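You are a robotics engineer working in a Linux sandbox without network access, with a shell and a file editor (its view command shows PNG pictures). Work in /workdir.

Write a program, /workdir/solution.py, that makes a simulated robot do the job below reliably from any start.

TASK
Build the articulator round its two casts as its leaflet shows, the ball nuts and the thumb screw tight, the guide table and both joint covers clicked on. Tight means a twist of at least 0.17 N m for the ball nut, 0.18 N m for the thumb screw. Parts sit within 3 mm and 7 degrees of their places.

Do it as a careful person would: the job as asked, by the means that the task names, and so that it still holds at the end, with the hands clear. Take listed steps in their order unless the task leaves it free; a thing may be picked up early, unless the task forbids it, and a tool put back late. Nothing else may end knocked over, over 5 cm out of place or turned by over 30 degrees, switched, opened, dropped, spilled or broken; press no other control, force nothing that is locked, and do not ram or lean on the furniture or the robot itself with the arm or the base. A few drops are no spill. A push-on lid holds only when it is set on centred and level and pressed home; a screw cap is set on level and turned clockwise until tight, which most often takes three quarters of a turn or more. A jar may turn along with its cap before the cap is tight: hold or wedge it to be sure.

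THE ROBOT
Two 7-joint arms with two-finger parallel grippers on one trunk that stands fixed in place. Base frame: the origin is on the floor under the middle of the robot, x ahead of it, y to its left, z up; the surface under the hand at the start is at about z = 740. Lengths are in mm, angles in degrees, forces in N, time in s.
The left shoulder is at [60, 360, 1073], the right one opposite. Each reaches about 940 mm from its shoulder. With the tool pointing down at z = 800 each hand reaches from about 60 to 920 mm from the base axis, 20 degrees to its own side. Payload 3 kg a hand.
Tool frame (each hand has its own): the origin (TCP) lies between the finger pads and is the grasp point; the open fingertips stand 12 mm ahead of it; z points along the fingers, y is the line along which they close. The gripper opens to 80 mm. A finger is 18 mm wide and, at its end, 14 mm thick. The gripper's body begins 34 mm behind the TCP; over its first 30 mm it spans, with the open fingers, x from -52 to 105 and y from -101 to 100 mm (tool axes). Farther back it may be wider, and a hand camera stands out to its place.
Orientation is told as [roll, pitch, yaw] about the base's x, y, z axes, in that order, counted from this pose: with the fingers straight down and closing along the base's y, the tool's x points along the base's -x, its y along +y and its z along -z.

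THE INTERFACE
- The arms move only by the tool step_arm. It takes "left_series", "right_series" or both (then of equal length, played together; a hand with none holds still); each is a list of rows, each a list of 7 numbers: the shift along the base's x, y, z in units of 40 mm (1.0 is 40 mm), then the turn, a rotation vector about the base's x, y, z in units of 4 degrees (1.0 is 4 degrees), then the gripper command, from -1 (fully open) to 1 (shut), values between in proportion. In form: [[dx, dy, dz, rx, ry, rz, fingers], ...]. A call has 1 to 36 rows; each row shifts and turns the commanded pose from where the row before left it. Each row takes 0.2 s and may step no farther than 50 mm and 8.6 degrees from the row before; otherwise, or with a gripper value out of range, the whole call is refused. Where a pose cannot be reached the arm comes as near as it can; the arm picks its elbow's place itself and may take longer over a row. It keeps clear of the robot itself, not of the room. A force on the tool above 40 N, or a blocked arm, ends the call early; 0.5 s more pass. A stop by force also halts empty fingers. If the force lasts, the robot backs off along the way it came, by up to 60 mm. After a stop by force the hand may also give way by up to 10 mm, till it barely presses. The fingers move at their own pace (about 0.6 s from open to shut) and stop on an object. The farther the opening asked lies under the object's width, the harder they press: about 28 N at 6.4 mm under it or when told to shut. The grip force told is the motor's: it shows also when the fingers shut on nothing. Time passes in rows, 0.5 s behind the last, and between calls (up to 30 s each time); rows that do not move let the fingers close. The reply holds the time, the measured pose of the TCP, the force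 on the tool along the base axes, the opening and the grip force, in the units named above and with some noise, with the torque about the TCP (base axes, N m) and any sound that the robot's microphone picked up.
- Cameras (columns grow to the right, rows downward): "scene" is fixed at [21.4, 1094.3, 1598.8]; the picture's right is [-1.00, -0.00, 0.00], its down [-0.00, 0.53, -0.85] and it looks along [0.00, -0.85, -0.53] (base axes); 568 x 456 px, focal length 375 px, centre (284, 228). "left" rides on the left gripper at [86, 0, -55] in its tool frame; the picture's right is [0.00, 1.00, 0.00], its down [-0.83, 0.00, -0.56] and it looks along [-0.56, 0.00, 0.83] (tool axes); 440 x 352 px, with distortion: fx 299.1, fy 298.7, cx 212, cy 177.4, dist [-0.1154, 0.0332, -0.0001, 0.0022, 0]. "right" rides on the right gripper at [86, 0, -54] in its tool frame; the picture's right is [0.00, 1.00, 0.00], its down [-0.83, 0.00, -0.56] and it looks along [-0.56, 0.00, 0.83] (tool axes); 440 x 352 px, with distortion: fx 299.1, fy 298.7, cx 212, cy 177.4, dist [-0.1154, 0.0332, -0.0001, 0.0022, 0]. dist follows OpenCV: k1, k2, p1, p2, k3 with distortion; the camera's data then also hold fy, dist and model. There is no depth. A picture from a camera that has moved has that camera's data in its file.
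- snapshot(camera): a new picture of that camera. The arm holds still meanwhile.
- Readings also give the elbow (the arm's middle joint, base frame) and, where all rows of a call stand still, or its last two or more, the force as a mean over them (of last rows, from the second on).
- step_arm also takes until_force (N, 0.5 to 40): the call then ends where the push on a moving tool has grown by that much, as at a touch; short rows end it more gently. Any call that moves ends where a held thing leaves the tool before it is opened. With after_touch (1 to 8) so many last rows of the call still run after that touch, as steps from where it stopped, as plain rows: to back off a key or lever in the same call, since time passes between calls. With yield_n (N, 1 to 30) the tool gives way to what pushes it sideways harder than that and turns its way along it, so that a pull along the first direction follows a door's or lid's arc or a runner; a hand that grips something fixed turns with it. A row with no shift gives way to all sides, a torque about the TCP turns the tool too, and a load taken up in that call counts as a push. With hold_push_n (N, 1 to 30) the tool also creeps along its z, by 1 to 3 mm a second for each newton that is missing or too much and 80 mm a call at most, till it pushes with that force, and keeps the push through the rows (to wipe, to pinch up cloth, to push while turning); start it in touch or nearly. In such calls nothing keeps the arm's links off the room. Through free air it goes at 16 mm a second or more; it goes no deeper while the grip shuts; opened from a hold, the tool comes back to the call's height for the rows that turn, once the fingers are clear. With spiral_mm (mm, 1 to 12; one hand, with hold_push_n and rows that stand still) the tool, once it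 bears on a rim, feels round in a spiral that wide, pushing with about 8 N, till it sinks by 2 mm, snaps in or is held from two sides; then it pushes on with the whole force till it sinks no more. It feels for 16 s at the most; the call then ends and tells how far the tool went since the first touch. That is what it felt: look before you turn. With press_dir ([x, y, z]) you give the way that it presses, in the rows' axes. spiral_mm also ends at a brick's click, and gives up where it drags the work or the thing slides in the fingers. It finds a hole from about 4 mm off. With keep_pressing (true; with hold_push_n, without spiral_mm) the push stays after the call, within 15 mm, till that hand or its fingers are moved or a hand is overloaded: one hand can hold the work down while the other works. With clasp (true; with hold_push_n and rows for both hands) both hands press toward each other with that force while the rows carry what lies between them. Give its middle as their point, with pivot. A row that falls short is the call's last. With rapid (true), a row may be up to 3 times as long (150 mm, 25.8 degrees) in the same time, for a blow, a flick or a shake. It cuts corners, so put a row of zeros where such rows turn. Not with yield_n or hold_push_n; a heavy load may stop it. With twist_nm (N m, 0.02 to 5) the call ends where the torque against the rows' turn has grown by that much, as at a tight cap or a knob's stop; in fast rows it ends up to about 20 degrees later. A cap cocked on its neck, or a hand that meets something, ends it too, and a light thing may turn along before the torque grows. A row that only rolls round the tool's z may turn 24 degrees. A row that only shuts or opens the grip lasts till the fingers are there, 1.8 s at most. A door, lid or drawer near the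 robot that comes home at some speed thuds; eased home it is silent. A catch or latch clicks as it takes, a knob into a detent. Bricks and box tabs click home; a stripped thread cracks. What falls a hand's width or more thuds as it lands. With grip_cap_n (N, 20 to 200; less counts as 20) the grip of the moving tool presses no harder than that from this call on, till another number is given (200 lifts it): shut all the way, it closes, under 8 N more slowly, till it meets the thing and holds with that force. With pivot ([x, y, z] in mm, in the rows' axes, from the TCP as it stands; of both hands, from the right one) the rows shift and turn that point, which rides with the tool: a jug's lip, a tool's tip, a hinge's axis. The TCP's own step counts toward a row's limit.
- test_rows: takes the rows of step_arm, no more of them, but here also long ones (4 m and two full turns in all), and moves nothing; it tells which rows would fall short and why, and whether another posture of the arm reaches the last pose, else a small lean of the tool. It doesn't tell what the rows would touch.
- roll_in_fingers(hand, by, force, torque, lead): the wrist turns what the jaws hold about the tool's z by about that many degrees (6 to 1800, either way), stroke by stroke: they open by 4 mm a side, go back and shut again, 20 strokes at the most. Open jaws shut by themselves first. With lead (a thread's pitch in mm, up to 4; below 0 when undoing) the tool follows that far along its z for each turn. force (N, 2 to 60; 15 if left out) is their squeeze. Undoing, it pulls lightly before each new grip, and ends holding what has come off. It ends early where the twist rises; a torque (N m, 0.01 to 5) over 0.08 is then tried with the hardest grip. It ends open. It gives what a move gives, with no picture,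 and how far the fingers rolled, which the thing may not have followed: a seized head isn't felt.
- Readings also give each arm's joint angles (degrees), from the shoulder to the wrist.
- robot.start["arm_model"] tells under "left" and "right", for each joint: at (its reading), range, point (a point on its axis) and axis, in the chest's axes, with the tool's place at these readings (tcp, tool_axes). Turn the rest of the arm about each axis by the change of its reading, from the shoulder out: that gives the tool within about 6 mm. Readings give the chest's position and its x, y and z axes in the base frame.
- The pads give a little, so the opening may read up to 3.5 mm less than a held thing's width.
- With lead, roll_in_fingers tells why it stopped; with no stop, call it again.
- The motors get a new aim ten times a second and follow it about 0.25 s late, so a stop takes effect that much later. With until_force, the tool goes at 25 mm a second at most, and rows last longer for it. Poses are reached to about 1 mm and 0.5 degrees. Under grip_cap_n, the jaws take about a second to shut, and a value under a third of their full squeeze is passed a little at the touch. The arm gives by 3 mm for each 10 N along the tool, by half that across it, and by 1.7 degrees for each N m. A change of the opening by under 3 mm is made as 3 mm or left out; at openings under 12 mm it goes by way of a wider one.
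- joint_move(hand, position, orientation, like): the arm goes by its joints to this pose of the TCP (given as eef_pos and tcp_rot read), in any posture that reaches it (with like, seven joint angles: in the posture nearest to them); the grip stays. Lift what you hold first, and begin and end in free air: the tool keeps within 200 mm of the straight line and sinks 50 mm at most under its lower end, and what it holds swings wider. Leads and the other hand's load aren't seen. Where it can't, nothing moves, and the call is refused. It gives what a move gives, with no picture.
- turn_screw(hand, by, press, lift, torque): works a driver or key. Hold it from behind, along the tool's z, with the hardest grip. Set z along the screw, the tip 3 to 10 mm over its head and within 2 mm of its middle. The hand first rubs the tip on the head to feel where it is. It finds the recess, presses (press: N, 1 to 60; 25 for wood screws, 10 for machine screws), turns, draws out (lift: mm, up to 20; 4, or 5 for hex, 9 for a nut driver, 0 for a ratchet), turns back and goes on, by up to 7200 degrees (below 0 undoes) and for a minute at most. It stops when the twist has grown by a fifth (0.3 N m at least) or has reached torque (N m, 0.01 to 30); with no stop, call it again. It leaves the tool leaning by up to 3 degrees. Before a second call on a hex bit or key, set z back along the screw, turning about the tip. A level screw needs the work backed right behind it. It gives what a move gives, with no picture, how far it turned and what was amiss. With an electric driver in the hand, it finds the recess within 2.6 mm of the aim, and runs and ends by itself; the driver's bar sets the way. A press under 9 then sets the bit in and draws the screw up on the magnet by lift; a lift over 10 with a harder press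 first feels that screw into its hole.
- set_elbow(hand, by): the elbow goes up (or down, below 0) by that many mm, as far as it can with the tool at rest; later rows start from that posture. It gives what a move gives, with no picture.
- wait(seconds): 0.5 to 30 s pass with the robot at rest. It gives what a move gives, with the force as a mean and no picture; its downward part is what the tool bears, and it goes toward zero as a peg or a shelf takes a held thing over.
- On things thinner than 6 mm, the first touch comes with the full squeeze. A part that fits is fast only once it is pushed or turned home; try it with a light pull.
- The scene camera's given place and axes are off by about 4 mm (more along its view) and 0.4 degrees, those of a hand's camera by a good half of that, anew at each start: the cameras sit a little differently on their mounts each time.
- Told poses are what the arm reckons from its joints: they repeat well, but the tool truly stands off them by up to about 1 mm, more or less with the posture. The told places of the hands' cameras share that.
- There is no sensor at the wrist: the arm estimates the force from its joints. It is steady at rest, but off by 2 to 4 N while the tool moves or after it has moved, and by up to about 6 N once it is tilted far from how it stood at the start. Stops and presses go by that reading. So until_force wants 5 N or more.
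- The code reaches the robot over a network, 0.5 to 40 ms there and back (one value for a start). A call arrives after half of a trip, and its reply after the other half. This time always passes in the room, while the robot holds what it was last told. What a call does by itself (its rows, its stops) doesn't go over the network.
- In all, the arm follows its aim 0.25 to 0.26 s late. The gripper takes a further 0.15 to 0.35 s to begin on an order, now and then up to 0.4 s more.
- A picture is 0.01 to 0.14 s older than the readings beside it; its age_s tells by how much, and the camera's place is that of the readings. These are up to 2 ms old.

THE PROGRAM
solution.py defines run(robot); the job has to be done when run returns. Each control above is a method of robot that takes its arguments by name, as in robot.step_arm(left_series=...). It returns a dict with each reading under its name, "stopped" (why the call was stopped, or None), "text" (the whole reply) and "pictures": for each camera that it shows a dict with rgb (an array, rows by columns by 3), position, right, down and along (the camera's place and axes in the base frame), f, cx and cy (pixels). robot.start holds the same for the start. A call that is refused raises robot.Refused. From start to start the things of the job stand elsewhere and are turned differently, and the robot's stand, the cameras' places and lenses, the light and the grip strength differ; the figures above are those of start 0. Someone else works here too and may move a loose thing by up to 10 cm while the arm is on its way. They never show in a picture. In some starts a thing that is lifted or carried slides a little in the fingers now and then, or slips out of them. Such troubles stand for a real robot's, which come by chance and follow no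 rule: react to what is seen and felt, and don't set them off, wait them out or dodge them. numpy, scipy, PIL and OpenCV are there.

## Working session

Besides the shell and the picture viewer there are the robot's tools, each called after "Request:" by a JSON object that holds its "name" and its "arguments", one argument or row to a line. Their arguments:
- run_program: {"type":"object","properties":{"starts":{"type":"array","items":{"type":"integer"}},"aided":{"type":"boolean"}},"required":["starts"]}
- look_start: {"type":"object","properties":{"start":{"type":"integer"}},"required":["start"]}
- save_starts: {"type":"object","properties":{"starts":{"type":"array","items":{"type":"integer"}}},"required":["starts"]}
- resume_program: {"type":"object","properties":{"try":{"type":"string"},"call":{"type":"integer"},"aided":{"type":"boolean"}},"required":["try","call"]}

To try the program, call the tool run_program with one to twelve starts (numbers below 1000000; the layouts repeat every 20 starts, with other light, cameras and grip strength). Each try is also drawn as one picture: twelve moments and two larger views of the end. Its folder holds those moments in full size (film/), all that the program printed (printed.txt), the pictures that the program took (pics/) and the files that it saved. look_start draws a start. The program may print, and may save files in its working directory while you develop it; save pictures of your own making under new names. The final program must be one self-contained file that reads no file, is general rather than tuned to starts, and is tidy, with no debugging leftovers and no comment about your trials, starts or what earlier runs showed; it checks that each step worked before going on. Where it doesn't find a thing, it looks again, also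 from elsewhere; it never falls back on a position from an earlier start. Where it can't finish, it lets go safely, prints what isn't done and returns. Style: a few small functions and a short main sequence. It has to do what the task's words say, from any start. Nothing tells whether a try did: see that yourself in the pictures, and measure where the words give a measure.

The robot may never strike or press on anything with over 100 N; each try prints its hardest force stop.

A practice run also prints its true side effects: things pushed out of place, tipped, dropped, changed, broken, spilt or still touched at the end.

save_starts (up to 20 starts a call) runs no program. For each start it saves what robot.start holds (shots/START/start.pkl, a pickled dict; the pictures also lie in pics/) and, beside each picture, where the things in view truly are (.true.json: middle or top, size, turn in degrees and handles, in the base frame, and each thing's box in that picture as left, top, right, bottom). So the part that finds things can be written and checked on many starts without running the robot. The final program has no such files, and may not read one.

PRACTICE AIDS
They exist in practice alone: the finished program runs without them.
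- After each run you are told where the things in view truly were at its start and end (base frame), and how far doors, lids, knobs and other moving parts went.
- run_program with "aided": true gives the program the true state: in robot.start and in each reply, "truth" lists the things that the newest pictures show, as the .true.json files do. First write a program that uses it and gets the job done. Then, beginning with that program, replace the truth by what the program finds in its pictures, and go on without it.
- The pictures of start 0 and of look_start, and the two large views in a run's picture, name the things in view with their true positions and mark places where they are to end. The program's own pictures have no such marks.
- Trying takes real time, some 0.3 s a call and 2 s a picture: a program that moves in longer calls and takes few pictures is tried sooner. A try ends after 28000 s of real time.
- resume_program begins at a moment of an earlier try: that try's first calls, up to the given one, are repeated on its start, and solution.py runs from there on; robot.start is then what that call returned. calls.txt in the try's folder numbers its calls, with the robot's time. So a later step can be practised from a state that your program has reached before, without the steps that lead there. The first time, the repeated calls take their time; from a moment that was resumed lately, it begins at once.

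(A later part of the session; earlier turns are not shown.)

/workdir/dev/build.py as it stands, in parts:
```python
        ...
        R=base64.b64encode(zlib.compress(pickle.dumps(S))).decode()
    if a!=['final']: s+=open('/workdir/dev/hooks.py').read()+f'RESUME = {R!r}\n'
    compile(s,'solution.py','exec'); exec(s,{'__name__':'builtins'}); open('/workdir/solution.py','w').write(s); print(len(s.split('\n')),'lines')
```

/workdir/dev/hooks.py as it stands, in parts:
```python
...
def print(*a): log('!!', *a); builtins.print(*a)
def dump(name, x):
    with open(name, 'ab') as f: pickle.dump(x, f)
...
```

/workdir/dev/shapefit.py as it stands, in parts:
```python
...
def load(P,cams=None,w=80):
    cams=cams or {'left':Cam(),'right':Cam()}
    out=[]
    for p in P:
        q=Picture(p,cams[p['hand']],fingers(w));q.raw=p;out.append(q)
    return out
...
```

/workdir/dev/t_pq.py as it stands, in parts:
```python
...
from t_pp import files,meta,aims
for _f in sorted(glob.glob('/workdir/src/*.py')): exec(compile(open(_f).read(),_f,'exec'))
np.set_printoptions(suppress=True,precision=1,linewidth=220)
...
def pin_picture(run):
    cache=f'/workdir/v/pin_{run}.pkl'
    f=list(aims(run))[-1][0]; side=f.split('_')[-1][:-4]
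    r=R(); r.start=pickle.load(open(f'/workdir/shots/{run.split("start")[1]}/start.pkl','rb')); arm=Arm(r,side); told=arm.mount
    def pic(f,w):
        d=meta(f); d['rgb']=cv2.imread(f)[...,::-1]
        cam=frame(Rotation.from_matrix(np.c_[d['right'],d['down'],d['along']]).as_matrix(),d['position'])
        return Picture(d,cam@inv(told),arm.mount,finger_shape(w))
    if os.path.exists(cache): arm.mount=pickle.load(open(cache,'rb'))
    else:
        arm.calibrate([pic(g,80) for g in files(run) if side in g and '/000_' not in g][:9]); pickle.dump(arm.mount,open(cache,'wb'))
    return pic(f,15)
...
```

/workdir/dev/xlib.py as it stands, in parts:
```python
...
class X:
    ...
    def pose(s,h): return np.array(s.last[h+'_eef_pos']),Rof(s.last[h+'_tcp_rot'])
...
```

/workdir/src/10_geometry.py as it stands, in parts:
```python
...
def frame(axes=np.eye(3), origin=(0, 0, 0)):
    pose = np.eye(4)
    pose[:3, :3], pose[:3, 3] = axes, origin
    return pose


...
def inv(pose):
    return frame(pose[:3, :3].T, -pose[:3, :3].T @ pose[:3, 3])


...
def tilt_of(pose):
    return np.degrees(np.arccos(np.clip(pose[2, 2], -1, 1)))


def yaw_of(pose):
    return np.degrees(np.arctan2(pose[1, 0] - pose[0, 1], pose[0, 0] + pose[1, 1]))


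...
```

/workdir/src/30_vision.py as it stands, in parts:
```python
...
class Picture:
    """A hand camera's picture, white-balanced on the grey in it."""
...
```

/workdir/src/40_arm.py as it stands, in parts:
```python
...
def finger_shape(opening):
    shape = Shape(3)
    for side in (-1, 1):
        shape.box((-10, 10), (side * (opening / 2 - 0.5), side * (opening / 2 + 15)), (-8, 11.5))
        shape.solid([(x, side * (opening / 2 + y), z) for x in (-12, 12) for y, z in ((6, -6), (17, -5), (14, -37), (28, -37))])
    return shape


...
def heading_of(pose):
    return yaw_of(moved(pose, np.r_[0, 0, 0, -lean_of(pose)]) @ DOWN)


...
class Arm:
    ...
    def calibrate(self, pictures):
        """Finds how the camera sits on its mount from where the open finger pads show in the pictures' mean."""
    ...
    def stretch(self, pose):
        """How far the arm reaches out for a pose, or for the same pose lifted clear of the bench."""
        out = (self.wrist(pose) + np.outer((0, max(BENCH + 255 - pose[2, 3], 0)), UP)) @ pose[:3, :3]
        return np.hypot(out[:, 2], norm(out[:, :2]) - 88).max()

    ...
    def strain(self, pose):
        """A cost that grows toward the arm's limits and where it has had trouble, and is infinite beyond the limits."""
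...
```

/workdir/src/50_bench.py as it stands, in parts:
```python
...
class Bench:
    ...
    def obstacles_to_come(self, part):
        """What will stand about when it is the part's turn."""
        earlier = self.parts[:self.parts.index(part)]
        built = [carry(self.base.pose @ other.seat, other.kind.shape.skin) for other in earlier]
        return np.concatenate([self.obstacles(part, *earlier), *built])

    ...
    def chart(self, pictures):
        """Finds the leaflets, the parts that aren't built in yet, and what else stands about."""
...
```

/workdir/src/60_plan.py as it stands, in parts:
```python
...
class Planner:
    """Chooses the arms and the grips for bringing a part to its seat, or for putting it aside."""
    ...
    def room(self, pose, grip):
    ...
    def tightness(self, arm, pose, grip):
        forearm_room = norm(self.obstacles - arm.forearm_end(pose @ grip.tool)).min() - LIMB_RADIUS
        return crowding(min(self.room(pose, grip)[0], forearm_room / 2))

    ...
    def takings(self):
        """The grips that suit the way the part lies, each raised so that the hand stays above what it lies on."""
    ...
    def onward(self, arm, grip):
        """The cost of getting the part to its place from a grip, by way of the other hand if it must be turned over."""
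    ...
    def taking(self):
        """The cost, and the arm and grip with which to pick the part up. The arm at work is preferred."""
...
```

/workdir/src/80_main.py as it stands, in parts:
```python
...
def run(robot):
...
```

```bash
cd /workdir; cat src/40_arm.py; cat dev/t_pp.py | head -20; ls runs/049_start341 runs/049_start341/pics | head -80
```

```text
# ---------------------------------------------------------------- the arms

DOWN = frame(np.diag([-1.0, 1.0, -1.0]))
WIDE = 80.0
FINGERTIP, WRIST = 12.0, 207.0  # mm ahead of and behind the TCP
REACH = 710.0
LIMB_RADIUS = 65.0
EASY_POSTURE = [-45, -23, 0, 152, 0, 51, -45]


class Setback(Exception):
    """A step did not go as planned. It may name a thing that has to be looked for."""

    def __init__(self, reason, missing=None):
        super().__init__(reason)
        self.missing = missing


class Replan(Setback):
    """Nothing is missing, but a thing lies otherwise than it seemed."""


@lru_cache(maxsize=None)
def finger_shape(opening):
    shape = Shape(3)
    for side in (-1, 1):
        shape.box((-10, 10), (side * (opening / 2 - 0.5), side * (opening / 2 + 15)), (-8, 11.5))
        shape.solid([(x, side * (opening / 2 + y), z) for x in (-12, 12) for y, z in ((6, -6), (17, -5), (14, -37), (28, -37))])
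    return shape


@lru_cache(maxsize=None)
def hand_shape(opening):
    """Fingers, body, the box at its side, the camera, its stalk, and the wrist."""
    shape = Shape(3).join(finger_shape(opening), np.zeros(3))
    shape.solid([(side * x, y, z) for side in (-1, 1) for y in (-103, 103) for x, z in ((20, -34), (30, -100), (25, -130))])
    shape.box((-53, -20), (-20, 20), (-88, -43))
    shape.solid([(x, y, z) for y in (-15, 15) for x, z in ((73, -61), (97, -45), (114, -69), (90, -86))])
    shape.solid([(x, y, z) for y in (-6, 6) for x, z in ((25, -83), (25, -99), (85, -60), (85, -76))])
    return shape.prism(circle(47, count=12), -260, -98, (0, 0))


def pad_edges():
    """The dark finger pads' outline as the hand's camera sees it, with the gripper wide open."""
    shape = Shape(1)
    for side in ((1, 1, 1), (1, -1, 1)):
        for line in ([(8.7, 48.5, 9.88), (8.7, 41.2, 9.7)], [(8.7, 49.46, 8.5), (8.7, 49.51, -2.8)],
                     [(7, 49.4, -4.36), (-7, 48.43, -5.35)], [(-8.7, 47.5, -5.45), (-8.7, 41.3, -5.26)]):
            shape.edge(np.array(line) * side)
    return shape


def lean_of(pose):
    """The rotation vector that takes a tool from pointing straight down to its direction."""
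    axis = np.cross(-UP, pose[:3, 2])
    return unit(axis) * np.arctan2(norm(axis), -pose[2, 2])


def heading_of(pose):
    return yaw_of(moved(pose, np.r_[0, 0, 0, -lean_of(pose)]) @ DOWN)


def tool_pose(origin, heading, lean=(0, 0, 0)):
    return moved(turn('z', heading) @ DOWN, np.r_[origin, lean])


class Arm:
    def __init__(self, robot, side):
        self.robot, self.side, self.sign = robot, side, 1 if side == 'left' else -1
        self.reply, self.opening = robot.start, WIDE
        self.aim, self.goal, self.readings, self.troubles = self.pose, self.pose, 3, []
        self.other, self.held, self.grip, self.snaps, self.cramped = None, None, None, 0, False
        self.rest = tool_pose((330, 640 * self.sign, 1010), 0)
        self.shoulder = np.add(robot.start['chest position'], robot.start['arm_model'][side]['point'][0])
        data = robot.start['pictures'][side]
        axes = Rotation.from_matrix(np.c_[data['right'], data['down'], data['along']]).as_matrix()
        self.mount = inv(self.pose) @ frame(axes, data['position'])

    def reading(self, name):
        return np.array(self.reply[f'{self.side}_{name}'])

    @property
    def pose(self):
        axes = Rotation.from_euler('xyz', self.reading('tcp_rot'), degrees=True).as_matrix()
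        return frame(axes, self.reading('eef_pos')) @ DOWN

    @property
    def width(self):
        return float(self.reading('grip_width'))

    @property
    def parked(self):
        return apart(self.aim, self.rest)[0] < 20

    @property
    def windup(self):
        return abs(self.reading('joint angles')[2])

    def look(self):
        data = self.robot.snapshot(camera=self.side)['pictures'][self.side]
        return Picture(data, self.pose, self.mount, finger_shape(round(self.width)))

    def calibrate(self, pictures):
        """Finds how the camera sits on its mount from where the open finger pads show in the pictures' mean."""
        rgb = sum(np.float32(picture.data['rgb']) for picture in pictures) / len(pictures)
        mean, pads = Picture({**pictures[0].data, 'rgb': rgb}, np.eye(4), self.mount, None), pad_edges()
        across = np.arange(-7, 7.1, 0.5)
        steps = np.array(list(itertools.product(across, across, range(-14, 15)))) @ self.mount[:3, :3].T
        slope = norm(np.stack(np.gradient(cv2.GaussianBlur(mean.rgb.mean(-1), (0, 0), 1)), -1))
        best = np.argmax([np.sqrt(sample(slope, mean.project(pads.edges[::2, :3] + some[:, None])[0]).clip(0)).sum(1)
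                          for some in np.split(steps, len(across))])
        seen = fit(pads, shift(*steps[best]), [mean], (9, 9, 9, 0.01, 0.01, 1), pivot=frame(self.mount[:3, :3]))
        self.mount = inv(seen) @ self.mount
        for picture in pictures:
            picture.pose = picture.tool @ self.mount

    def wrist(self, pose):
        """The wrist's place, counted from the shoulder."""
        return pose[:3, 3] - WRIST * pose[:3, 2] - self.shoulder

    def stretch(self, pose):
        """How far the arm reaches out for a pose, or for the same pose lifted clear of the bench."""
        out = (self.wrist(pose) + np.outer((0, max(BENCH + 255 - pose[2, 3], 0)), UP)) @ pose[:3, :3]
        return np.hypot(out[:, 2], norm(out[:, :2]) - 88).max()

    def forearm(self, pose):
        """Roughly the forearm's direction."""
        return 0.6 * self.wrist(pose) - UP * np.sqrt(max(326 ** 2 - (0.45 * self.stretch(pose)) ** 2, 0))

    def forearm_end(self, pose):
        """The middle of the joint that stands out beside the wrist."""
        axis = pose[:3, 2]
        return pose[:3, 3] - WRIST * axis + 88 * unit(np.cross(axis, np.cross(axis, self.forearm(pose))))

    def middle(self, pose):
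        """The heading at which the wrist is in the middle of its range."""
        x, y, _ = Rotation.from_rotvec(-lean_of(pose)).apply(self.forearm(pose))
        return np.degrees(np.arctan2(y, x)) - 45 * self.sign

    def heading(self, pose):
        """The tool's heading, counted through the turns that the wrist allows."""
        middle = self.middle(pose)
        return middle + wrap(heading_of(pose) - middle)

    def strain(self, pose):
        """A cost that grows toward the arm's limits and where it has had trouble, and is infinite beyond the limits."""
        stretch, twist = self.stretch(pose), abs(wrap(heading_of(pose) - self.middle(pose)))
        fold = max(370 - norm(self.wrist(pose)[:2]), 0)
        if stretch > REACH or twist > 150 or fold > 60:
            return np.inf
        trouble = sum(1 + (np.vdot(pose[:3, :3], goal[:3, :3]) > 2.5) for goal in self.troubles if norm((pose - goal)[:2, 3]) < 25)
        return 0.01 * max(stretch - 620, 0) + (twist / 150) ** 2 + 0.05 * fold + 2.5 * trouble

    def in_reach(self, pose):
        """The pose, drawn toward the shoulder as far as that is needed."""
        inward = unit((self.shoulder - pose[:3, 3])[:2])
        return shift(*inward * 1.1 * max(self.stretch(pose) - REACH, 0)) @ pose

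    def line(self, start, end, stride=45.0):
        """The poses from start to end, a row apart and slowing down at both ends."""
        first, last = (np.r_[pose[:3, 3], self.heading(pose), lean_of(pose)] for pose in (start, end))
        change = last - first
        rows = max(norm(change[:3]) / stride, (abs(change[3]) + np.degrees(norm(change[4:]))) / 8.3)
        pace = np.r_[0.4, np.ones(int(rows)), 0.45, 0.15]
        states = first + np.outer(np.cumsum(pace) / pace.sum(), change)
        return [self.in_reach(tool_pose(state[:3], state[3], state[4:])) for state in states[:-1]] + [end]

    def follow(self, poses, **options):
        """Moves through the poses, one a row. Returns why it stopped early, or None."""
        for first in range(0, len(poses), 36):
            chunk = poses[first:first + 36]
            steps = [step_between(a, b) for a, b in zip([self.aim] + chunk, chunk)]
            rows = [np.r_[step[:3] / 40, np.degrees(step[3:]) / 4, 1 - 2 * self.opening / WIDE].tolist() for step in steps]
            try:
                self.reply = self.robot.step_arm(**{f'{self.side}_series': rows}, **options)
            except self.robot.Refused as refusal:
                raise Setback(f'a move was refused ({refusal})') from refusal
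            self.aim = chunk[-1]
            self.snaps += ('snap' in self.reply['text']) - ('pop' in self.reply['text'])
            short = 'out of reach' in self.reply['text']
            self.cramped |= short
            stopped = self.reply['stopped'] or short and 'a place was out of reach'
            if stopped or 'hold_push_n' in options:
                self.reckon(afresh=True)
                if stopped and 'asked' not in stopped and 'spiral_mm' not in options:
                    raise Setback(stopped)
                return stopped

    def reckon(self, afresh=False):
        """The commanded pose isn't told, so it is estimated as a running mean of the readings."""
        self.readings = 1 if afresh else min(self.readings + 1, 5)
        self.aim = moved(self.aim, step_between(self.aim, self.pose) / self.readings)

    def move(self, *goals, stride=45.0, **options):
        """Moves in straight lines; down among the things on the bench slowly, so that an unforeseen touch stays gentle."""
        legs = [self.line(start, end, min(stride, 11) if end[2, 3] < min(start[2, 3] - 5, BENCH + 200) else stride)
                for start, end in zip((self.aim, *goals), goals)]
        self.goal = goals[-1]
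        stopped = self.follow(sum(legs, []), **options)
        if not options:
            self.reckon()
        return stopped

    def unwind(self):
        """Brings a parked arm whose shoulder has wound itself up back into an easy posture."""
        try:
            self.reply = self.robot.joint_move(hand=self.side, position=self.rest[:3, 3].tolist(), orientation=[0, 0, 0],
                                               like=EASY_POSTURE)
        except self.robot.Refused as refusal:
            print(f'The {self.side} arm keeps its posture ({refusal}).')
        self.cramped = False
        self.reckon(afresh=True)

    def set_fingers(self, opening, force=200):
        self.opening = float(np.clip(opening, 0, WIDE))
        self.follow([self.aim], grip_cap_n=force)
        return self.width
"""The pictures of enter_hole in runs without logs: the one after which the camera sinks by about 20 mm."""
import sys,glob,json
sys.path.insert(0,'/workdir'); from solution import *
np.set_printoptions(suppress=True,precision=1,linewidth=200)
def files(run): return sorted(glob.glob(f'/workdir/runs/{run}/pics/*.png'),key=lambda f:int(f.split('/')[-1].split('_')[0]))
def meta(f): return json.load(open(f[:-3]+'json'))
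def aims(run):
    fs=[f for f in files(run) if 'scene' not in f]; M=[meta(f) for f in fs]
    for i in range(1,len(fs)-1):
        a,b,c=(np.array(M[j]['position']) for j in (i-1,i,i+1))
        if 1030<b[2]<1050 and 9<norm(a-b)<13 and 14<b[2]-c[2]<27:
            n=1
            while norm(np.array(M[i+n+1]['position'])-c)<8: n+=1
            yield fs[i],n
if __name__=='__main__':
    ims=[]
    for r in sorted(glob.glob('/workdir/runs/046_*')):
        for f,n in aims(r.split('/')[-1]):
            print(f,'dips',n); im=cv2.resize(cv2.imread(f)[20:230,160:270],None,fx=2.2,fy=2.2,interpolation=cv2.INTER_CUBIC); cv2.putText(im,r[-3:]+f' d{n}',(5,20),0,0.6,(0,255,255),2); ims.append(im)
    while len(ims)%6: ims.append(ims[0]*0)
runs/049_start341:
calls.txt
film
film.png
pics
printed.txt
solution.py

runs/049_start341/pics:
000_left.json
000_left.png
000_right.json
000_right.png
000_scene.json
000_scene.png
004_left.json
004_left.png
006_left.json
006_left.png
008_left.json
008_left.png
011_left.json
011_left.png
013_left.json
013_left.png
015_left.json
015_left.png
018_left.json
018_left.png
020_left.json
020_left.png
022_left.json
022_left.png
026_right.json
026_right.png
028_right.json
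028_right.png
031_right.json
031_right.png
033_right.json
033_right.png
035_right.json
035_right.png
038_right.json
038_right.png
041_right.json
041_right.png
043_right.json
043_right.png
045_right.json
045_right.png
048_right.json
048_right.png
050_right.json
050_right.png
053_right.json
053_right.png
055_right.json
055_right.png
058_right.json
058_right.png
061_right.json
061_right.png
069_right.json
069_right.png
072_right.json
072_right.png
074_right.json
074_right.png
077_right.json
077_right.png
079_right.json
079_right.png
081_right.json
081_right.png
106_right.json
106_right.png
108_right.json
108_right.png
111_right.json
```

```bash
cd /workdir; cat > dev/t_341.py <<'E'
"""Replays the first survey of a run without logs and keeps the Bench."""
import sys,glob,json,pickle,os,time
for _f in sorted(glob.glob(os.environ.get('SRC','/workdir/src')+'/*.py')): exec(compile(open(_f).read(),_f,'exec'))
np.set_printoptions(suppress=True,precision=1,linewidth=220)
class R: pass
def files(run): return sorted(glob.glob(f'/workdir/runs/{run}/pics/*.png'),key=lambda f:int(f.split('/')[-1].split('_')[0]))
def meta(f): return json.load(open(f[:-3]+'json'))
def replay(run):
    r=R(); r.start=pickle.load(open(f'/workdir/shots/{run.split("start")[1]}/start.pkl','rb'))
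    left,right=Arm(r,'left'),Arm(r,'right'); left.other,right.other=right,left
    b=Bench([right,left]); cache=f'/workdir/v/bench_{run}.pkl'
    if os.path.exists(cache):
        poses,b.scenery,b.back=pickle.load(open(cache,'rb'))
        for t,p in zip(b.things,poses): t.pose=p
        return b
    P=[]
    for arm in (left,right):
        told=arm.mount; own=[]
        for f in [g for g in files(run) if arm.side in g and '/000_' not in g][:9]:
            d=meta(f); d['rgb']=cv2.imread(f)[...,::-1]
            cam=frame(Rotation.from_matrix(np.c_[d['right'],d['down'],d['along']]).as_matrix(),d['position'])
            own.append(Picture(d,cam@inv(told),arm.mount,finger_shape(80)))
        arm.calibrate(own); P+=own
    b.chart(P)
    pickle.dump(([t.pose for t in b.things],b.scenery,b.back),open(cache,'wb'))
    return b
if __name__=='__main__':
    b=replay(sys.argv[1])
    for t in b.things: print(t.kind.name, None if t.pose is None else (t.pose[:3,3], round(yaw_of(t.pose)), round(tilt_of(t.pose))))
    for p in b.parts:
        if p.pose is None: continue
        print(f'{p.kind.name:16s} now {Planner(b,p,True).taking()[0]:.1f} later {Planner(b,p,True,b.obstacles_to_come(p)).taking()[0]:.1f}  to seat {Planner(b,p,False,b.obstacles_to_come(p)).taking()[0]:.1f}')
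E
OMP_NUM_THREADS=1 python3 dev/t_341.py 049_start341
```

```text
pillar rack (array([ 669.5, -210.3,  740. ]), 89, 0)
lower frame (array([565.9,  21.7, 740. ]), 88, 0)
blue plate (array([402.2,   4.4, 740. ]), 24, 0)
guide table (array([671.5, -93. , 740. ]), 2, 0)
lower cast (array([ 519.8, -114.1,  740. ]), 26, 0)
wax bite (array([726.9, -77.9, 740. ]), -78, 0)
upper cast (array([ 501.5, -255.8,  739.5]), 42, 0)
red plate (array([ 372.2, -199. ,  740. ]), 13, 0)
pillar (array([ 671. , -160.6,  766. ]), 5, 0)
pillar (array([ 671.3, -210.4,  766. ]), 5, 0)
crossbar (array([679.6, 194.1, 740. ]), 93, 0)
ball nut (array([367.8, 146.2, 740. ]), 0, 0)
ball nut (array([742.5,  10.2, 740. ]), -1, 0)
upper frame (array([561.8, 196.7, 740. ]), -92, 0)
incisal pin (array([ 668.3, -257.7,  744. ]), 5, 0)
thumb screw (array([ 831.2, -253.4,  776. ]), 67, 180)
joint cover (array([431.3,  94. , 740. ]), 11, 0)
joint cover (array([625.9, 306.1, 740. ]), 7, 0)
blue plate       now 0.0 later 0.0  to seat 0.1
guide table      now 2.2 later 2.2  to seat 0.0
lower cast       now 4.0 later 4.0  to seat 4.3
wax bite         now 4.6 later 4.6  to seat 4.8
upper cast       now 0.1 later 0.1  to seat -0.1
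red plate        now 1.0 later 1.0  to seat 0.9
pillar           now 0.1 later 0.1  to seat -0.0
pillar           now 0.1 later 0.1  to seat 0.0
crossbar         now 3.6 later 3.6  to seat 15.0
ball nut         now -0.0 later -0.0  to seat -0.0
ball nut         now 3.0 later 3.0  to seat 2.5
upper frame      now 1.8 later 1.8  to seat 1.5
incisal pin      now -0.0 later -0.0  to seat -0.0
thumb screw      now inf later 15.2  to seat 13.7
joint cover      now 0.0 later 0.4  to seat 0.4
joint cover      now 1.0 later 1.0  to seat 1.0
```

```bash
cd /workdir; cat runs/049_start341/printed.txt; tail -130 runs/049_start341/calls.txt | cut -c1-150; python3 - <<'E'
import json,glob
for f in glob.glob('/workdir/shots/341/pics/*scene*.true.json'):
    d=json.load(open(f))
    for t in (d if isinstance(d,list) else d.get('things',d)): print(t)
E
```

```text
Ball nut: no hand can get at it.
Ball nut: no hand can get at it.
Ball nut: no hand can get at it.
Ball nut: no hand can get at it.
Ball nut: no hand can get at it.
Ball nut: no hand can get at it.
Stopped: gave up on the ball nut.
Not done: ball nut, upper frame, incisal pin, thumb screw, joint cover, joint cover.
307 548.8 s snapshot
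308 549.8 s step_arm
309 549.8 s snapshot
310 550.8 s step_arm
311 550.8 s snapshot
312 551.7 s step_arm
313 551.7 s snapshot
314 552.7 s step_arm
315 552.7 s snapshot
316 553.6 s step_arm
317 553.6 s snapshot
318 554.6 s step_arm
319 554.6 s snapshot
320 555.5 s step_arm
321 555.6 s snapshot
322 556.5 s step_arm
323 557.6 s step_arm
324 559.4 s step_arm
325 562.3 s step_arm
326 562.3 s snapshot
327 565.9 s step_arm
328 565.9 s snapshot
329 574.4 s step_arm
330 575.3 s step_arm
331 577.0 s step_arm
332 579.8 s step_arm
333 579.8 s snapshot
334 581.5 s step_arm
335 581.5 s snapshot
336 588.3 s step_arm
337 588.4 s snapshot
338 590.1 s step_arm
339 590.1 s snapshot
340 596.7 s step_arm
341 601.2 s joint_move
342 605.6 s step_arm
343 605.6 s snapshot
344 612.4 s step_arm
345 612.5 s snapshot
346 627.4 s step_arm
347 627.4 s snapshot
348 631.0 s step_arm
349 631.0 s snapshot
350 639.5 s step_arm
351 640.2 s step_arm
352 642.0 s step_arm
353 644.7 s step_arm
354 644.7 s snapshot
355 651.5 s step_arm
356 651.5 s snapshot
357 658.1 s step_arm
358 660.2 s joint_move
359 665.0 s step_arm
360 665.0 s snapshot
361 666.8 s step_arm
362 666.8 s snapshot
363 673.6 s step_arm
364 673.6 s snapshot
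365 675.4 s step_arm
366 675.4 s snapshot
367 691.3 s step_arm
368 691.4 s snapshot
369 694.9 s step_arm
370 695.0 s snapshot
371 703.6 s step_arm
372 704.3 s step_arm
373 706.0 s step_arm
374 708.8 s step_arm
375 708.8 s snapshot
376 710.5 s step_arm
377 710.6 s snapshot
378 717.4 s step_arm
379 717.4 s snapshot
380 719.1 s step_arm
381 719.1 s snapshot
382 725.8 s step_arm
383 730.6 s joint_move
384 735.0 s step_arm
385 735.0 s snapshot
386 741.8 s step_arm
387 741.8 s snapshot
388 757.9 s step_arm
389 757.9 s snapshot
390 761.5 s step_arm
391 761.5 s snapshot
392 770.2 s step_arm
393 770.9 s step_arm
394 772.7 s step_arm
395 775.4 s step_arm
396 775.4 s snapshot
397 782.2 s step_arm
398 782.2 s snapshot
399 788.8 s step_arm
400 790.9 s joint_move
401 795.7 s step_arm
402 795.7 s snapshot
403 797.6 s step_arm
404 797.6 s snapshot
405 804.4 s step_arm
406 804.4 s snapshot
407 806.2 s step_arm
408 806.2 s snapshot
409 822.3 s step_arm
410 822.4 s snapshot
411 825.9 s step_arm
412 825.9 s snapshot
413 835.1 s step_arm
414 835.8 s step_arm
415 837.5 s step_arm
416 840.3 s step_arm
417 840.3 s snapshot
418 842.0 s step_arm
419 842.1 s snapshot
420 848.9 s step_arm
421 848.9 s snapshot
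422 850.8 s step_arm
423 850.8 s snapshot
424 857.4 s step_arm
425 862.0 s joint_move
426 866.4 s step_arm
427 866.4 s snapshot
428 873.2 s step_arm
429 873.2 s snapshot
430 889.0 s step_arm
431 889.0 s snapshot
432 892.5 s step_arm
433 892.6 s snapshot
434 901.5 s step_arm
435 902.2 s step_arm
436 904.0 s step_arm
{'name': 'lower articulator frame', 'centre': [574.0, 21.0, 791.0], 'size': [138.0, 165.0, 102.0], 'yaw': 88.0, 'tilt': 0, 'foot_top_z': [740.0, 842.0], 'box': [117, 219, 158, 251]}
{'name': 'articulator pillar', 'centre': [671.0, -160.0, 799.0], 'size': [18.0, 18.0, 66.0], 'yaw': -91.0, 'tilt': 0, 'foot_top_z': [766.0, 832.0], 'box': [129, 203, 135, 217]}
{'name': 'articulator pillar', 'centre': [671.0, -210.0, 799.0], 'size': [18.0, 18.0, 66.0], 'yaw': -91.0, 'tilt': 0, 'foot_top_z': [766.0, 832.0], 'box': [134, 199, 139, 212]}
{'name': 'articulator crossbar', 'centre': [681.0, 195.0, 745.0], 'size': [134.0, 22.0, 10.0], 'yaw': -87.0, 'tilt': 0, 'foot_top_z': [740.0, 750.0], 'box': [87, 249, 104, 267]}
{'name': 'lower mounting plate', 'centre': [403.0, 4.0, 747.0], 'size': [58.0, 58.0, 14.0], 'yaw': 25.0, 'tilt': 0, 'foot_top_z': [740.0, 754.0], 'box': [165, 240, 178, 248]}
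{'name': 'mounted lower cast', 'centre': [521.0, -115.0, 757.0], 'size': [67.0, 59.0, 34.0], 'yaw': 27.0, 'tilt': 0, 'foot_top_z': [740.0, 774.0], 'box': [151, 221, 166, 232]}
{'name': 'wax bite record', 'centre': [727.0, -78.0, 744.0], 'size': [70.0, 54.0, 9.0], 'yaw': -77.0, 'tilt': 0, 'foot_top_z': [740.0, 749.0], 'box': [108, 222, 121, 231]}
{'name': 'mounted upper cast', 'centre': [503.0, -256.0, 759.0], 'size': [67.0, 59.0, 38.0], 'yaw': 42.0, 'tilt': 0, 'foot_top_z': [740.0, 778.0], 'box': [167, 207, 181, 219]}
{'name': 'upper mounting plate', 'centre': [373.0, -199.0, 745.0], 'size': [58.0, 58.0, 9.0], 'yaw': -167.0, 'tilt': 0, 'foot_top_z': [740.0, 749.0], 'box': [188, 220, 198, 227]}
{'name': 'upper articulator frame', 'centre': [556.0, 197.0, 745.0], 'size': [138.0, 161.0, 10.0], 'yaw': -92.0, 'tilt': 0, 'foot_top_z': [740.0, 750.0], 'box': [97, 250, 139, 269]}
{'name': 'incisal pin', 'centre': [670.0, -259.0, 804.0], 'size': [15.0, 15.0, 120.0], 'yaw': -91.0, 'tilt': 1, 'foot_top_z': [744.0, 864.0], 'box': [138, 189, 143, 207]}
{'name': 'ball nut', 'centre': [743.0, 10.0, 752.0], 'size': [25.0, 25.0, 24.0], 'yaw': 173.0, 'tilt': 0, 'foot_top_z': [740.0, 764.0]}
{'name': 'incisal guide table', 'centre': [672.0, -93.0, 749.0], 'size': [30.0, 30.0, 19.0], 'yaw': -89.0, 'tilt': 0, 'foot_top_z': [740.0, 759.0]}
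{'name': 'thumb screw', 'centre': [830.0, -253.0, 758.0], 'size': [28.0, 28.0, 36.0], 'yaw': 0.0, 'tilt': 180, 'foot_top_z': [740.0, 776.0]}
{'name': 'joint cover', 'centre': [627.0, 306.0, 747.0], 'size': [25.0, 25.0, 14.0], 'yaw': -119.0, 'tilt': 0, 'foot_top_z': [740.0, 754.0], 'box': [91, 270, 97, 276]}
{'name': 'joint cover', 'centre': [432.0, 94.0, 747.0], 'size': [25.0, 25.0, 14.0], 'yaw': 67.0, 'tilt': 0, 'foot_top_z': [740.0, 754.0]}
```

View /workdir/runs/049_start341/film.png

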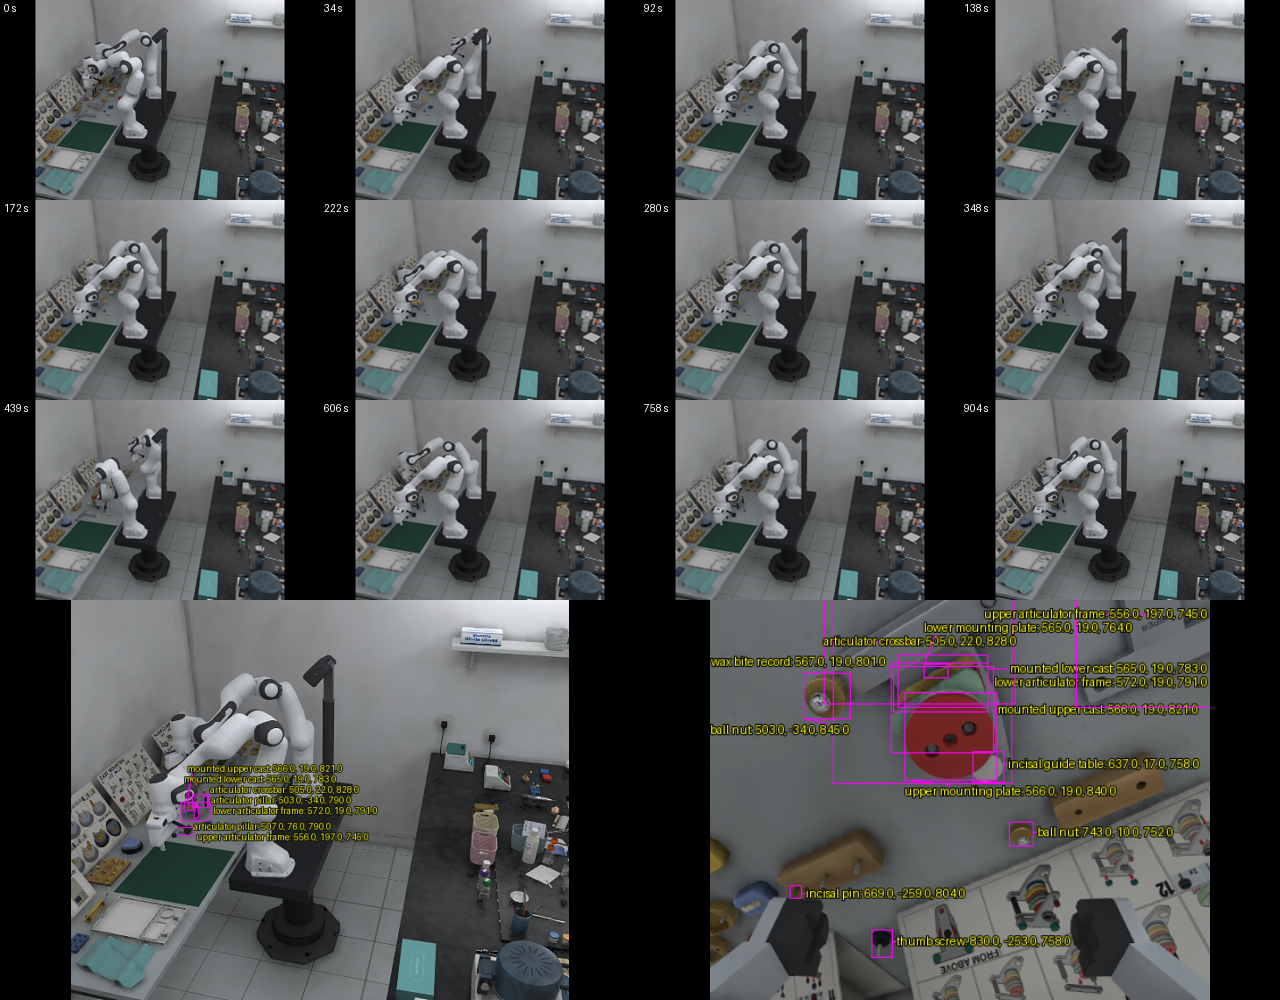

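```bash
cd /workdir; cat > dev/t_341b.py <<'E'
import sys; sys.path.insert(0,'/workdir/dev')
from t_341 import *
b=replay('049_start341'); nut=b.parts[10]; print(nut.kind.name,nut.pose)
for p in b.parts[:10]: p.pose=b.base.pose@p.seat; p.built=True
def show(tag):
    for aside in (True,False):
        pl=Planner(b,nut,aside); c,o=pl.taking()
        print(tag,aside,round(c,1),o and (o[0].side,o[1].lean,o[1].width,round(heading_of(nut.pose@o[1].tool)),pl.room(nut.pose,o[1])))
show('as is')
pl=Planner(b,nut,True)
for g in pl.takings():
    for a in b.arms:
        s=a.strain(nut.pose@g.tool)
        if s<np.inf:
            t=pl.tightness(a,nut.pose,g)
            if t<np.inf: print(a.side,g.lean,g.width,round(heading_of(nut.pose@g.tool)),'grip',round(g.cost,1),'strain',round(s,1),'tight',round(t,1),'stretch',round(a.stretch(nut.pose@g.tool)),'onward',round(pl.onward(a,g),1))
import matplotlib; matplotlib.use('Agg')
E
OMP_NUM_THREADS=1 python3 dev/t_341b.py 2>&1 | head -70; cat dev/build.py; cat src/75_carry.py | head -80
```

```text
ball nut [[  1.    0.   -0.  742.5]
 [ -0.    1.   -0.   10.2]
 [  0.    0.    1.  740. ]
 [  0.    0.    0.    1. ]]
as is True 2.5 ('right', 0, 25, -1, (np.float64(6.240839918005172), 37))
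as is False 2.5 ('right', 0, 25, -1, (np.float64(6.240839918005172), 37))
right -15 25 -1 grip 7.8 strain 0.7 tight 2.3 stretch 657 onward -0.1
left -15 25 -1 grip 7.8 strain 0.5 tight 2.3 stretch 646 onward 1.5
right -10 25 -1 grip 6.5 strain 0.8 tight 1.5 stretch 669 onward -0.1
left -10 25 -1 grip 6.5 strain 0.6 tight 1.5 stretch 659 onward 1.2
right -5 25 -1 grip 5.8 strain 0.9 tight 1.5 stretch 683 onward -0.1
left -5 25 -1 grip 5.8 strain 0.8 tight 1.5 stretch 673 onward 0.8
right 0 25 -1 grip 0.0 strain 1.0 tight 1.5 stretch 700 onward -0.1
left 0 25 -1 grip 0.0 strain 0.9 tight 1.5 stretch 691 onward 0.1
left 5 25 -1 grip 5.8 strain 1.1 tight 1.5 stretch 709 onward 0.0
right -25 25 14 grip 10.7 strain 0.3 tight 35.1 stretch 630 onward -0.0
left -25 25 14 grip 10.7 strain 0.7 tight 35.1 stretch 635 onward 2.9
right -20 25 14 grip 9.3 strain 0.4 tight 3.0 stretch 640 onward -0.0
left -20 25 14 grip 9.3 strain 0.7 tight 3.0 stretch 644 onward 1.7
right -15 25 14 grip 7.8 strain 0.5 tight 1.6 stretch 652 onward -0.1
left -15 25 14 grip 7.8 strain 0.7 tight 1.6 stretch 653 onward 1.5
right -10 25 14 grip 6.5 strain 0.6 tight 1.6 stretch 666 onward -0.1
left -10 25 14 grip 6.5 strain 0.8 tight 1.6 stretch 664 onward 1.2
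right -5 25 14 grip 5.8 strain 0.8 tight 1.6 stretch 681 onward -0.1
left -5 25 14 grip 5.8 strain 0.9 tight 1.6 stretch 676 onward 0.8
right 0 25 14 grip 0.0 strain 1.0 tight 1.6 stretch 700 onward -0.1
left 0 25 14 grip 0.0 strain 1.0 tight 1.6 stretch 691 onward 0.1
left 5 25 14 grip 5.7 strain 1.2 tight 1.8 stretch 706 onward 0.0
right -30 25 29 grip 12.2 strain 0.1 tight 1.6 stretch 619 onward 0.0
left -30 25 29 grip 12.2 strain 1.0 tight 1.6 stretch 645 onward 2.3
right -25 25 29 grip 10.7 strain 0.2 tight 1.2 stretch 628 onward -0.0
left -25 25 29 grip 10.7 strain 1.0 tight 1.2 stretch 650 onward 2.9
right -20 25 29 grip 9.3 strain 0.3 tight 1.6 stretch 638 onward -0.0
left -20 25 29 grip 9.3 strain 1.0 tight 1.6 stretch 656 onward 1.7
right -15 25 29 grip 7.8 strain 0.4 tight 1.6 stretch 651 onward -0.1
left -15 25 29 grip 7.8 strain 1.0 tight 1.6 stretch 662 onward 1.5
right -10 25 29 grip 6.5 strain 0.5 tight 1.6 stretch 665 onward -0.1
left -10 25 29 grip 6.5 strain 1.0 tight 1.6 stretch 670 onward 1.2
right -5 25 29 grip 5.8 strain 0.7 tight 1.6 stretch 681 onward -0.1
left -5 25 29 grip 5.8 strain 1.1 tight 1.6 stretch 680 onward 0.8
right 0 25 29 grip 0.0 strain 0.9 tight 2.2 stretch 700 onward -0.1
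left 0 25 29 grip 0.0 strain 1.2 tight 2.2 stretch 691 onward 0.1
left 5 25 29 grip 5.7 strain 1.3 tight 10.5 stretch 702 onward 0.0
right -30 25 44 grip 12.2 strain 0.0 tight 1.6 stretch 622 onward 0.0
left -30 25 44 grip 12.2 strain 1.3 tight 1.6 stretch 667 onward 2.3
right -25 25 44 grip 10.7 strain 0.1 tight 3.7 stretch 630 onward -0.0
left -25 25 44 grip 10.7 strain 1.3 tight 3.7 stretch 668 onward 2.9
right -20 25 44 grip 9.3 strain 0.2 tight 11.2 stretch 640 onward -0.0
left -20 25 44 grip 9.3 strain 1.3 tight 11.2 stretch 671 onward 1.7
right -15 25 44 grip 7.8 strain 0.4 tight 36.2 stretch 652 onward -0.1
left -15 25 44 grip 7.8 strain 1.3 tight 36.2 stretch 674 onward 1.5
right 25 25 134 grip 10.7 strain 0.7 tight 35.4 stretch 682 onward 0.2
right 30 25 134 grip 12.2 strain 0.7 tight 14.0 stretch 681 onward 0.2
right 10 25 149 grip 6.5 strain 0.8 tight 5.2 stretch 681 onward -0.0
left 10 25 149 grip 6.5 strain 1.2 tight 5.2 stretch 656 onward 0.1
right 15 25 149 grip 7.8 strain 0.7 tight 3.2 stretch 674 onward -0.0
left 15 25 149 grip 7.8 strain 1.1 tight 3.2 stretch 642 onward 0.1
right 20 25 149 grip 9.3 strain 0.6 tight 5.8 stretch 668 onward -0.0
left 20 25 149 grip 9.3 strain 1.0 tight 5.8 stretch 629 onward 0.1
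right 25 25 149 grip 10.7 strain 0.6 tight 9.0 stretch 663 onward 0.2
left 25 25 149 grip 10.7 strain 0.9 tight 9.0 stretch 619 onward 0.0
right 30 25 149 grip 12.2 strain 0.5 tight 27.0 stretch 659 onward 0.2
right 15 25 164 grip 7.8 strain 0.7 tight 4.4 stretch 664 onward -0.0
left 15 25 164 grip 7.8 strain 0.9 tight 4.4 stretch 642 onward 0.1
right 20 25 164 grip 9.3 strain 0.6 tight 4.4 stretch 655 onward -0.0
left 20 25 164 grip 9.3 strain 0.7 tight 4.4 stretch 630 onward 0.1
right 25 25 164 grip 10.7 strain 0.5 tight 4.9 stretch 647 onward 0.2
left 25 25 164 grip 10.7 strain 0.6 tight 4.9 stretch 620 onward 0.0
right 30 25 164 grip 12.2 strain 0.4 tight 14.5 stretch 641 onward 0.2
left 30 25 164 grip 12.2 strain 0.6 tight 16.3 stretch 611 onward 0.0
"""build.py            dev build;  build.py final;  build.py RUN_DIR CALL [STOP]   dev build resuming at a checkpoint"""
import sys,glob,pickle,base64,zlib
def records(path):
    with open(path,'rb') as f:
        while True:
            try: yield pickle.load(f)
            except EOFError: return
if __name__=='__main__':
    s=''.join(open(f).read() for f in sorted(glob.glob('/workdir/src/*.py'))); a=sys.argv[1:]; R=None
    if len(a)>1:
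        S=[c for c in records(f'/workdir/runs/{a[0]}/checks.pkl') if c['n']==int(a[1])][0]; st=pickle.load(open('/workdir/shots/0/start.pkl','rb'))
        S.update(arm_model=st['arm_model'],pictures={h:{k:v for k,v in st['pictures'][h].items() if k!='rgb'} for h in ('left','right')},stop=int(a[2]) if a[2:] else 0)
        R=base64.b64encode(zlib.compress(pickle.dumps(S))).decode()
    if a!=['final']: s+=open('/workdir/dev/hooks.py').read()+f'RESUME = {R!r}\n'
    compile(s,'solution.py','exec'); exec(s,{'__name__':'builtins'}); open('/workdir/solution.py','w').write(s); print(len(s.split('\n')),'lines')


# ---------------------------------------------------------------- taking and setting down

def pinch(arm, part, grip):
    """Shuts the fingers on a part, and takes note of how it sits between them."""
    if abs(arm.set_fingers(0, part.kind.squeeze) - grip.width + 1) > 3.5:
        arm.set_fingers(grip.width + 12)
        raise Setback('the fingers missed it')
    arm.held, arm.grip = part, grip


def note_grip(arm, pose):
    """Takes note of the held part's pose. The pads' grooves align a round part and partly centre it."""
    tool = inv(pose) @ arm.pose
    if not arm.held.kind.period:
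        x, _, z = carry(inv(arm.grip.tool), tool[:3, 3])
        tool = arm.grip.tool @ shift(x * arm.grip.width / 50, 0, z)
    arm.grip = replace(arm.grip, tool=tool)


def close_in(arm, *goals):
    if arm.move(*goals, until_force=10) and apart(arm.pose, goals[-1])[0] > 1.5 and arm.move(goals[-1], until_force=10):
        raise Setback('the hand met something on its way')


def pick(bench, planner, arm, grip):
    part = planner.part
    arm.opening = planner.room(part.pose, grip)[1]
    pictures = look_from(bench, arm, [shift(z=65) @ part.pose @ grip.tool])
    recheck(bench, part, pictures)
    if part.kind not in (PILLAR, PIN):
        reconsider(bench, part, pictures)
    close_in(arm, shift(z=50) @ part.pose @ grip.tool, part.pose @ grip.tool)
    recheck(bench, part, pictures + [arm.look()])
    if apart(arm.pose, part.pose @ grip.tool)[0] > 1.2:
        arm.move(part.pose @ grip.tool)
    pinch(arm, part, grip)
    part.pose = refit(part.kind, part.pose, [arm.look()], bench.others(part))
    note_grip(arm, part.pose)


def hand_over(bench, planner, giver):
    """Turns the held part over by passing it to the other hand."""
    receiver, part, shape = giver.other, giver.held, giver.held.kind.shape
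    grip = need(planner.passing(giver.grip, receiver, giver), 'the other hand can get no hold of it')
    giving = meeting(giver, giver.grip, receiver, grip)[1]
    travel(bench, giver, beside_meeting(giver))
    giver.move(giving)
    regard(giver, giver.look())
    pose, fingers = giver.pose @ inv(giver.grip.tool), [(finger_shape(giver.grip.width), giver.pose)]
    receiver.opening = finger_room(shape, pose, grip, carry(giver.pose, hand_shape(giver.grip.width).skin))[1]
    receiver.move(beside_meeting(receiver), pose @ grip.tool @ shift(z=-45))
    pictures = []
    for freedom in ((2, 2, 2, 0.01, 0.01, 0.01), (3, 3, 3, 0.5, 0.5, 0.5)):
        pictures.append(receiver.look())
        pose = fit(shape, pose, pictures, freedom, fingers, pivot=pose @ grip.tool)
        close_in(receiver, pose @ grip.tool)
    pinch(receiver, part, grip)
    note_grip(receiver, pose)
    giver.held = None
    giver.set_fingers(giver.grip.width + 14)
    giver.move(giver.aim @ shift(z=-70), beside_meeting(giver), stride=30)
    park(bench, giver)
    receiver.move(beside_meeting(receiver))
    return receiver


def fetch(bench, planner, arm, grip):
    """Picks the part up. Returns the arm that then holds it the right way up."""
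    pick(bench, planner, arm, grip)
    return hand_over(bench, planner, arm) if planner.turns_over(grip) else arm


def tipped(picture, level, others):
    """Whether the upper frame has tipped from a level pose over the red plate's front edge."""
    poses = [level @ shift(y=-28.7) @ turn('x', angle) @ shift(y=28.7) for angle in (0, 2, 3, 4, 5, 6)]
    return np.argmax([support(UPPER_FRAME.shape, pose, [picture], others) for pose in poses]) > 0
```

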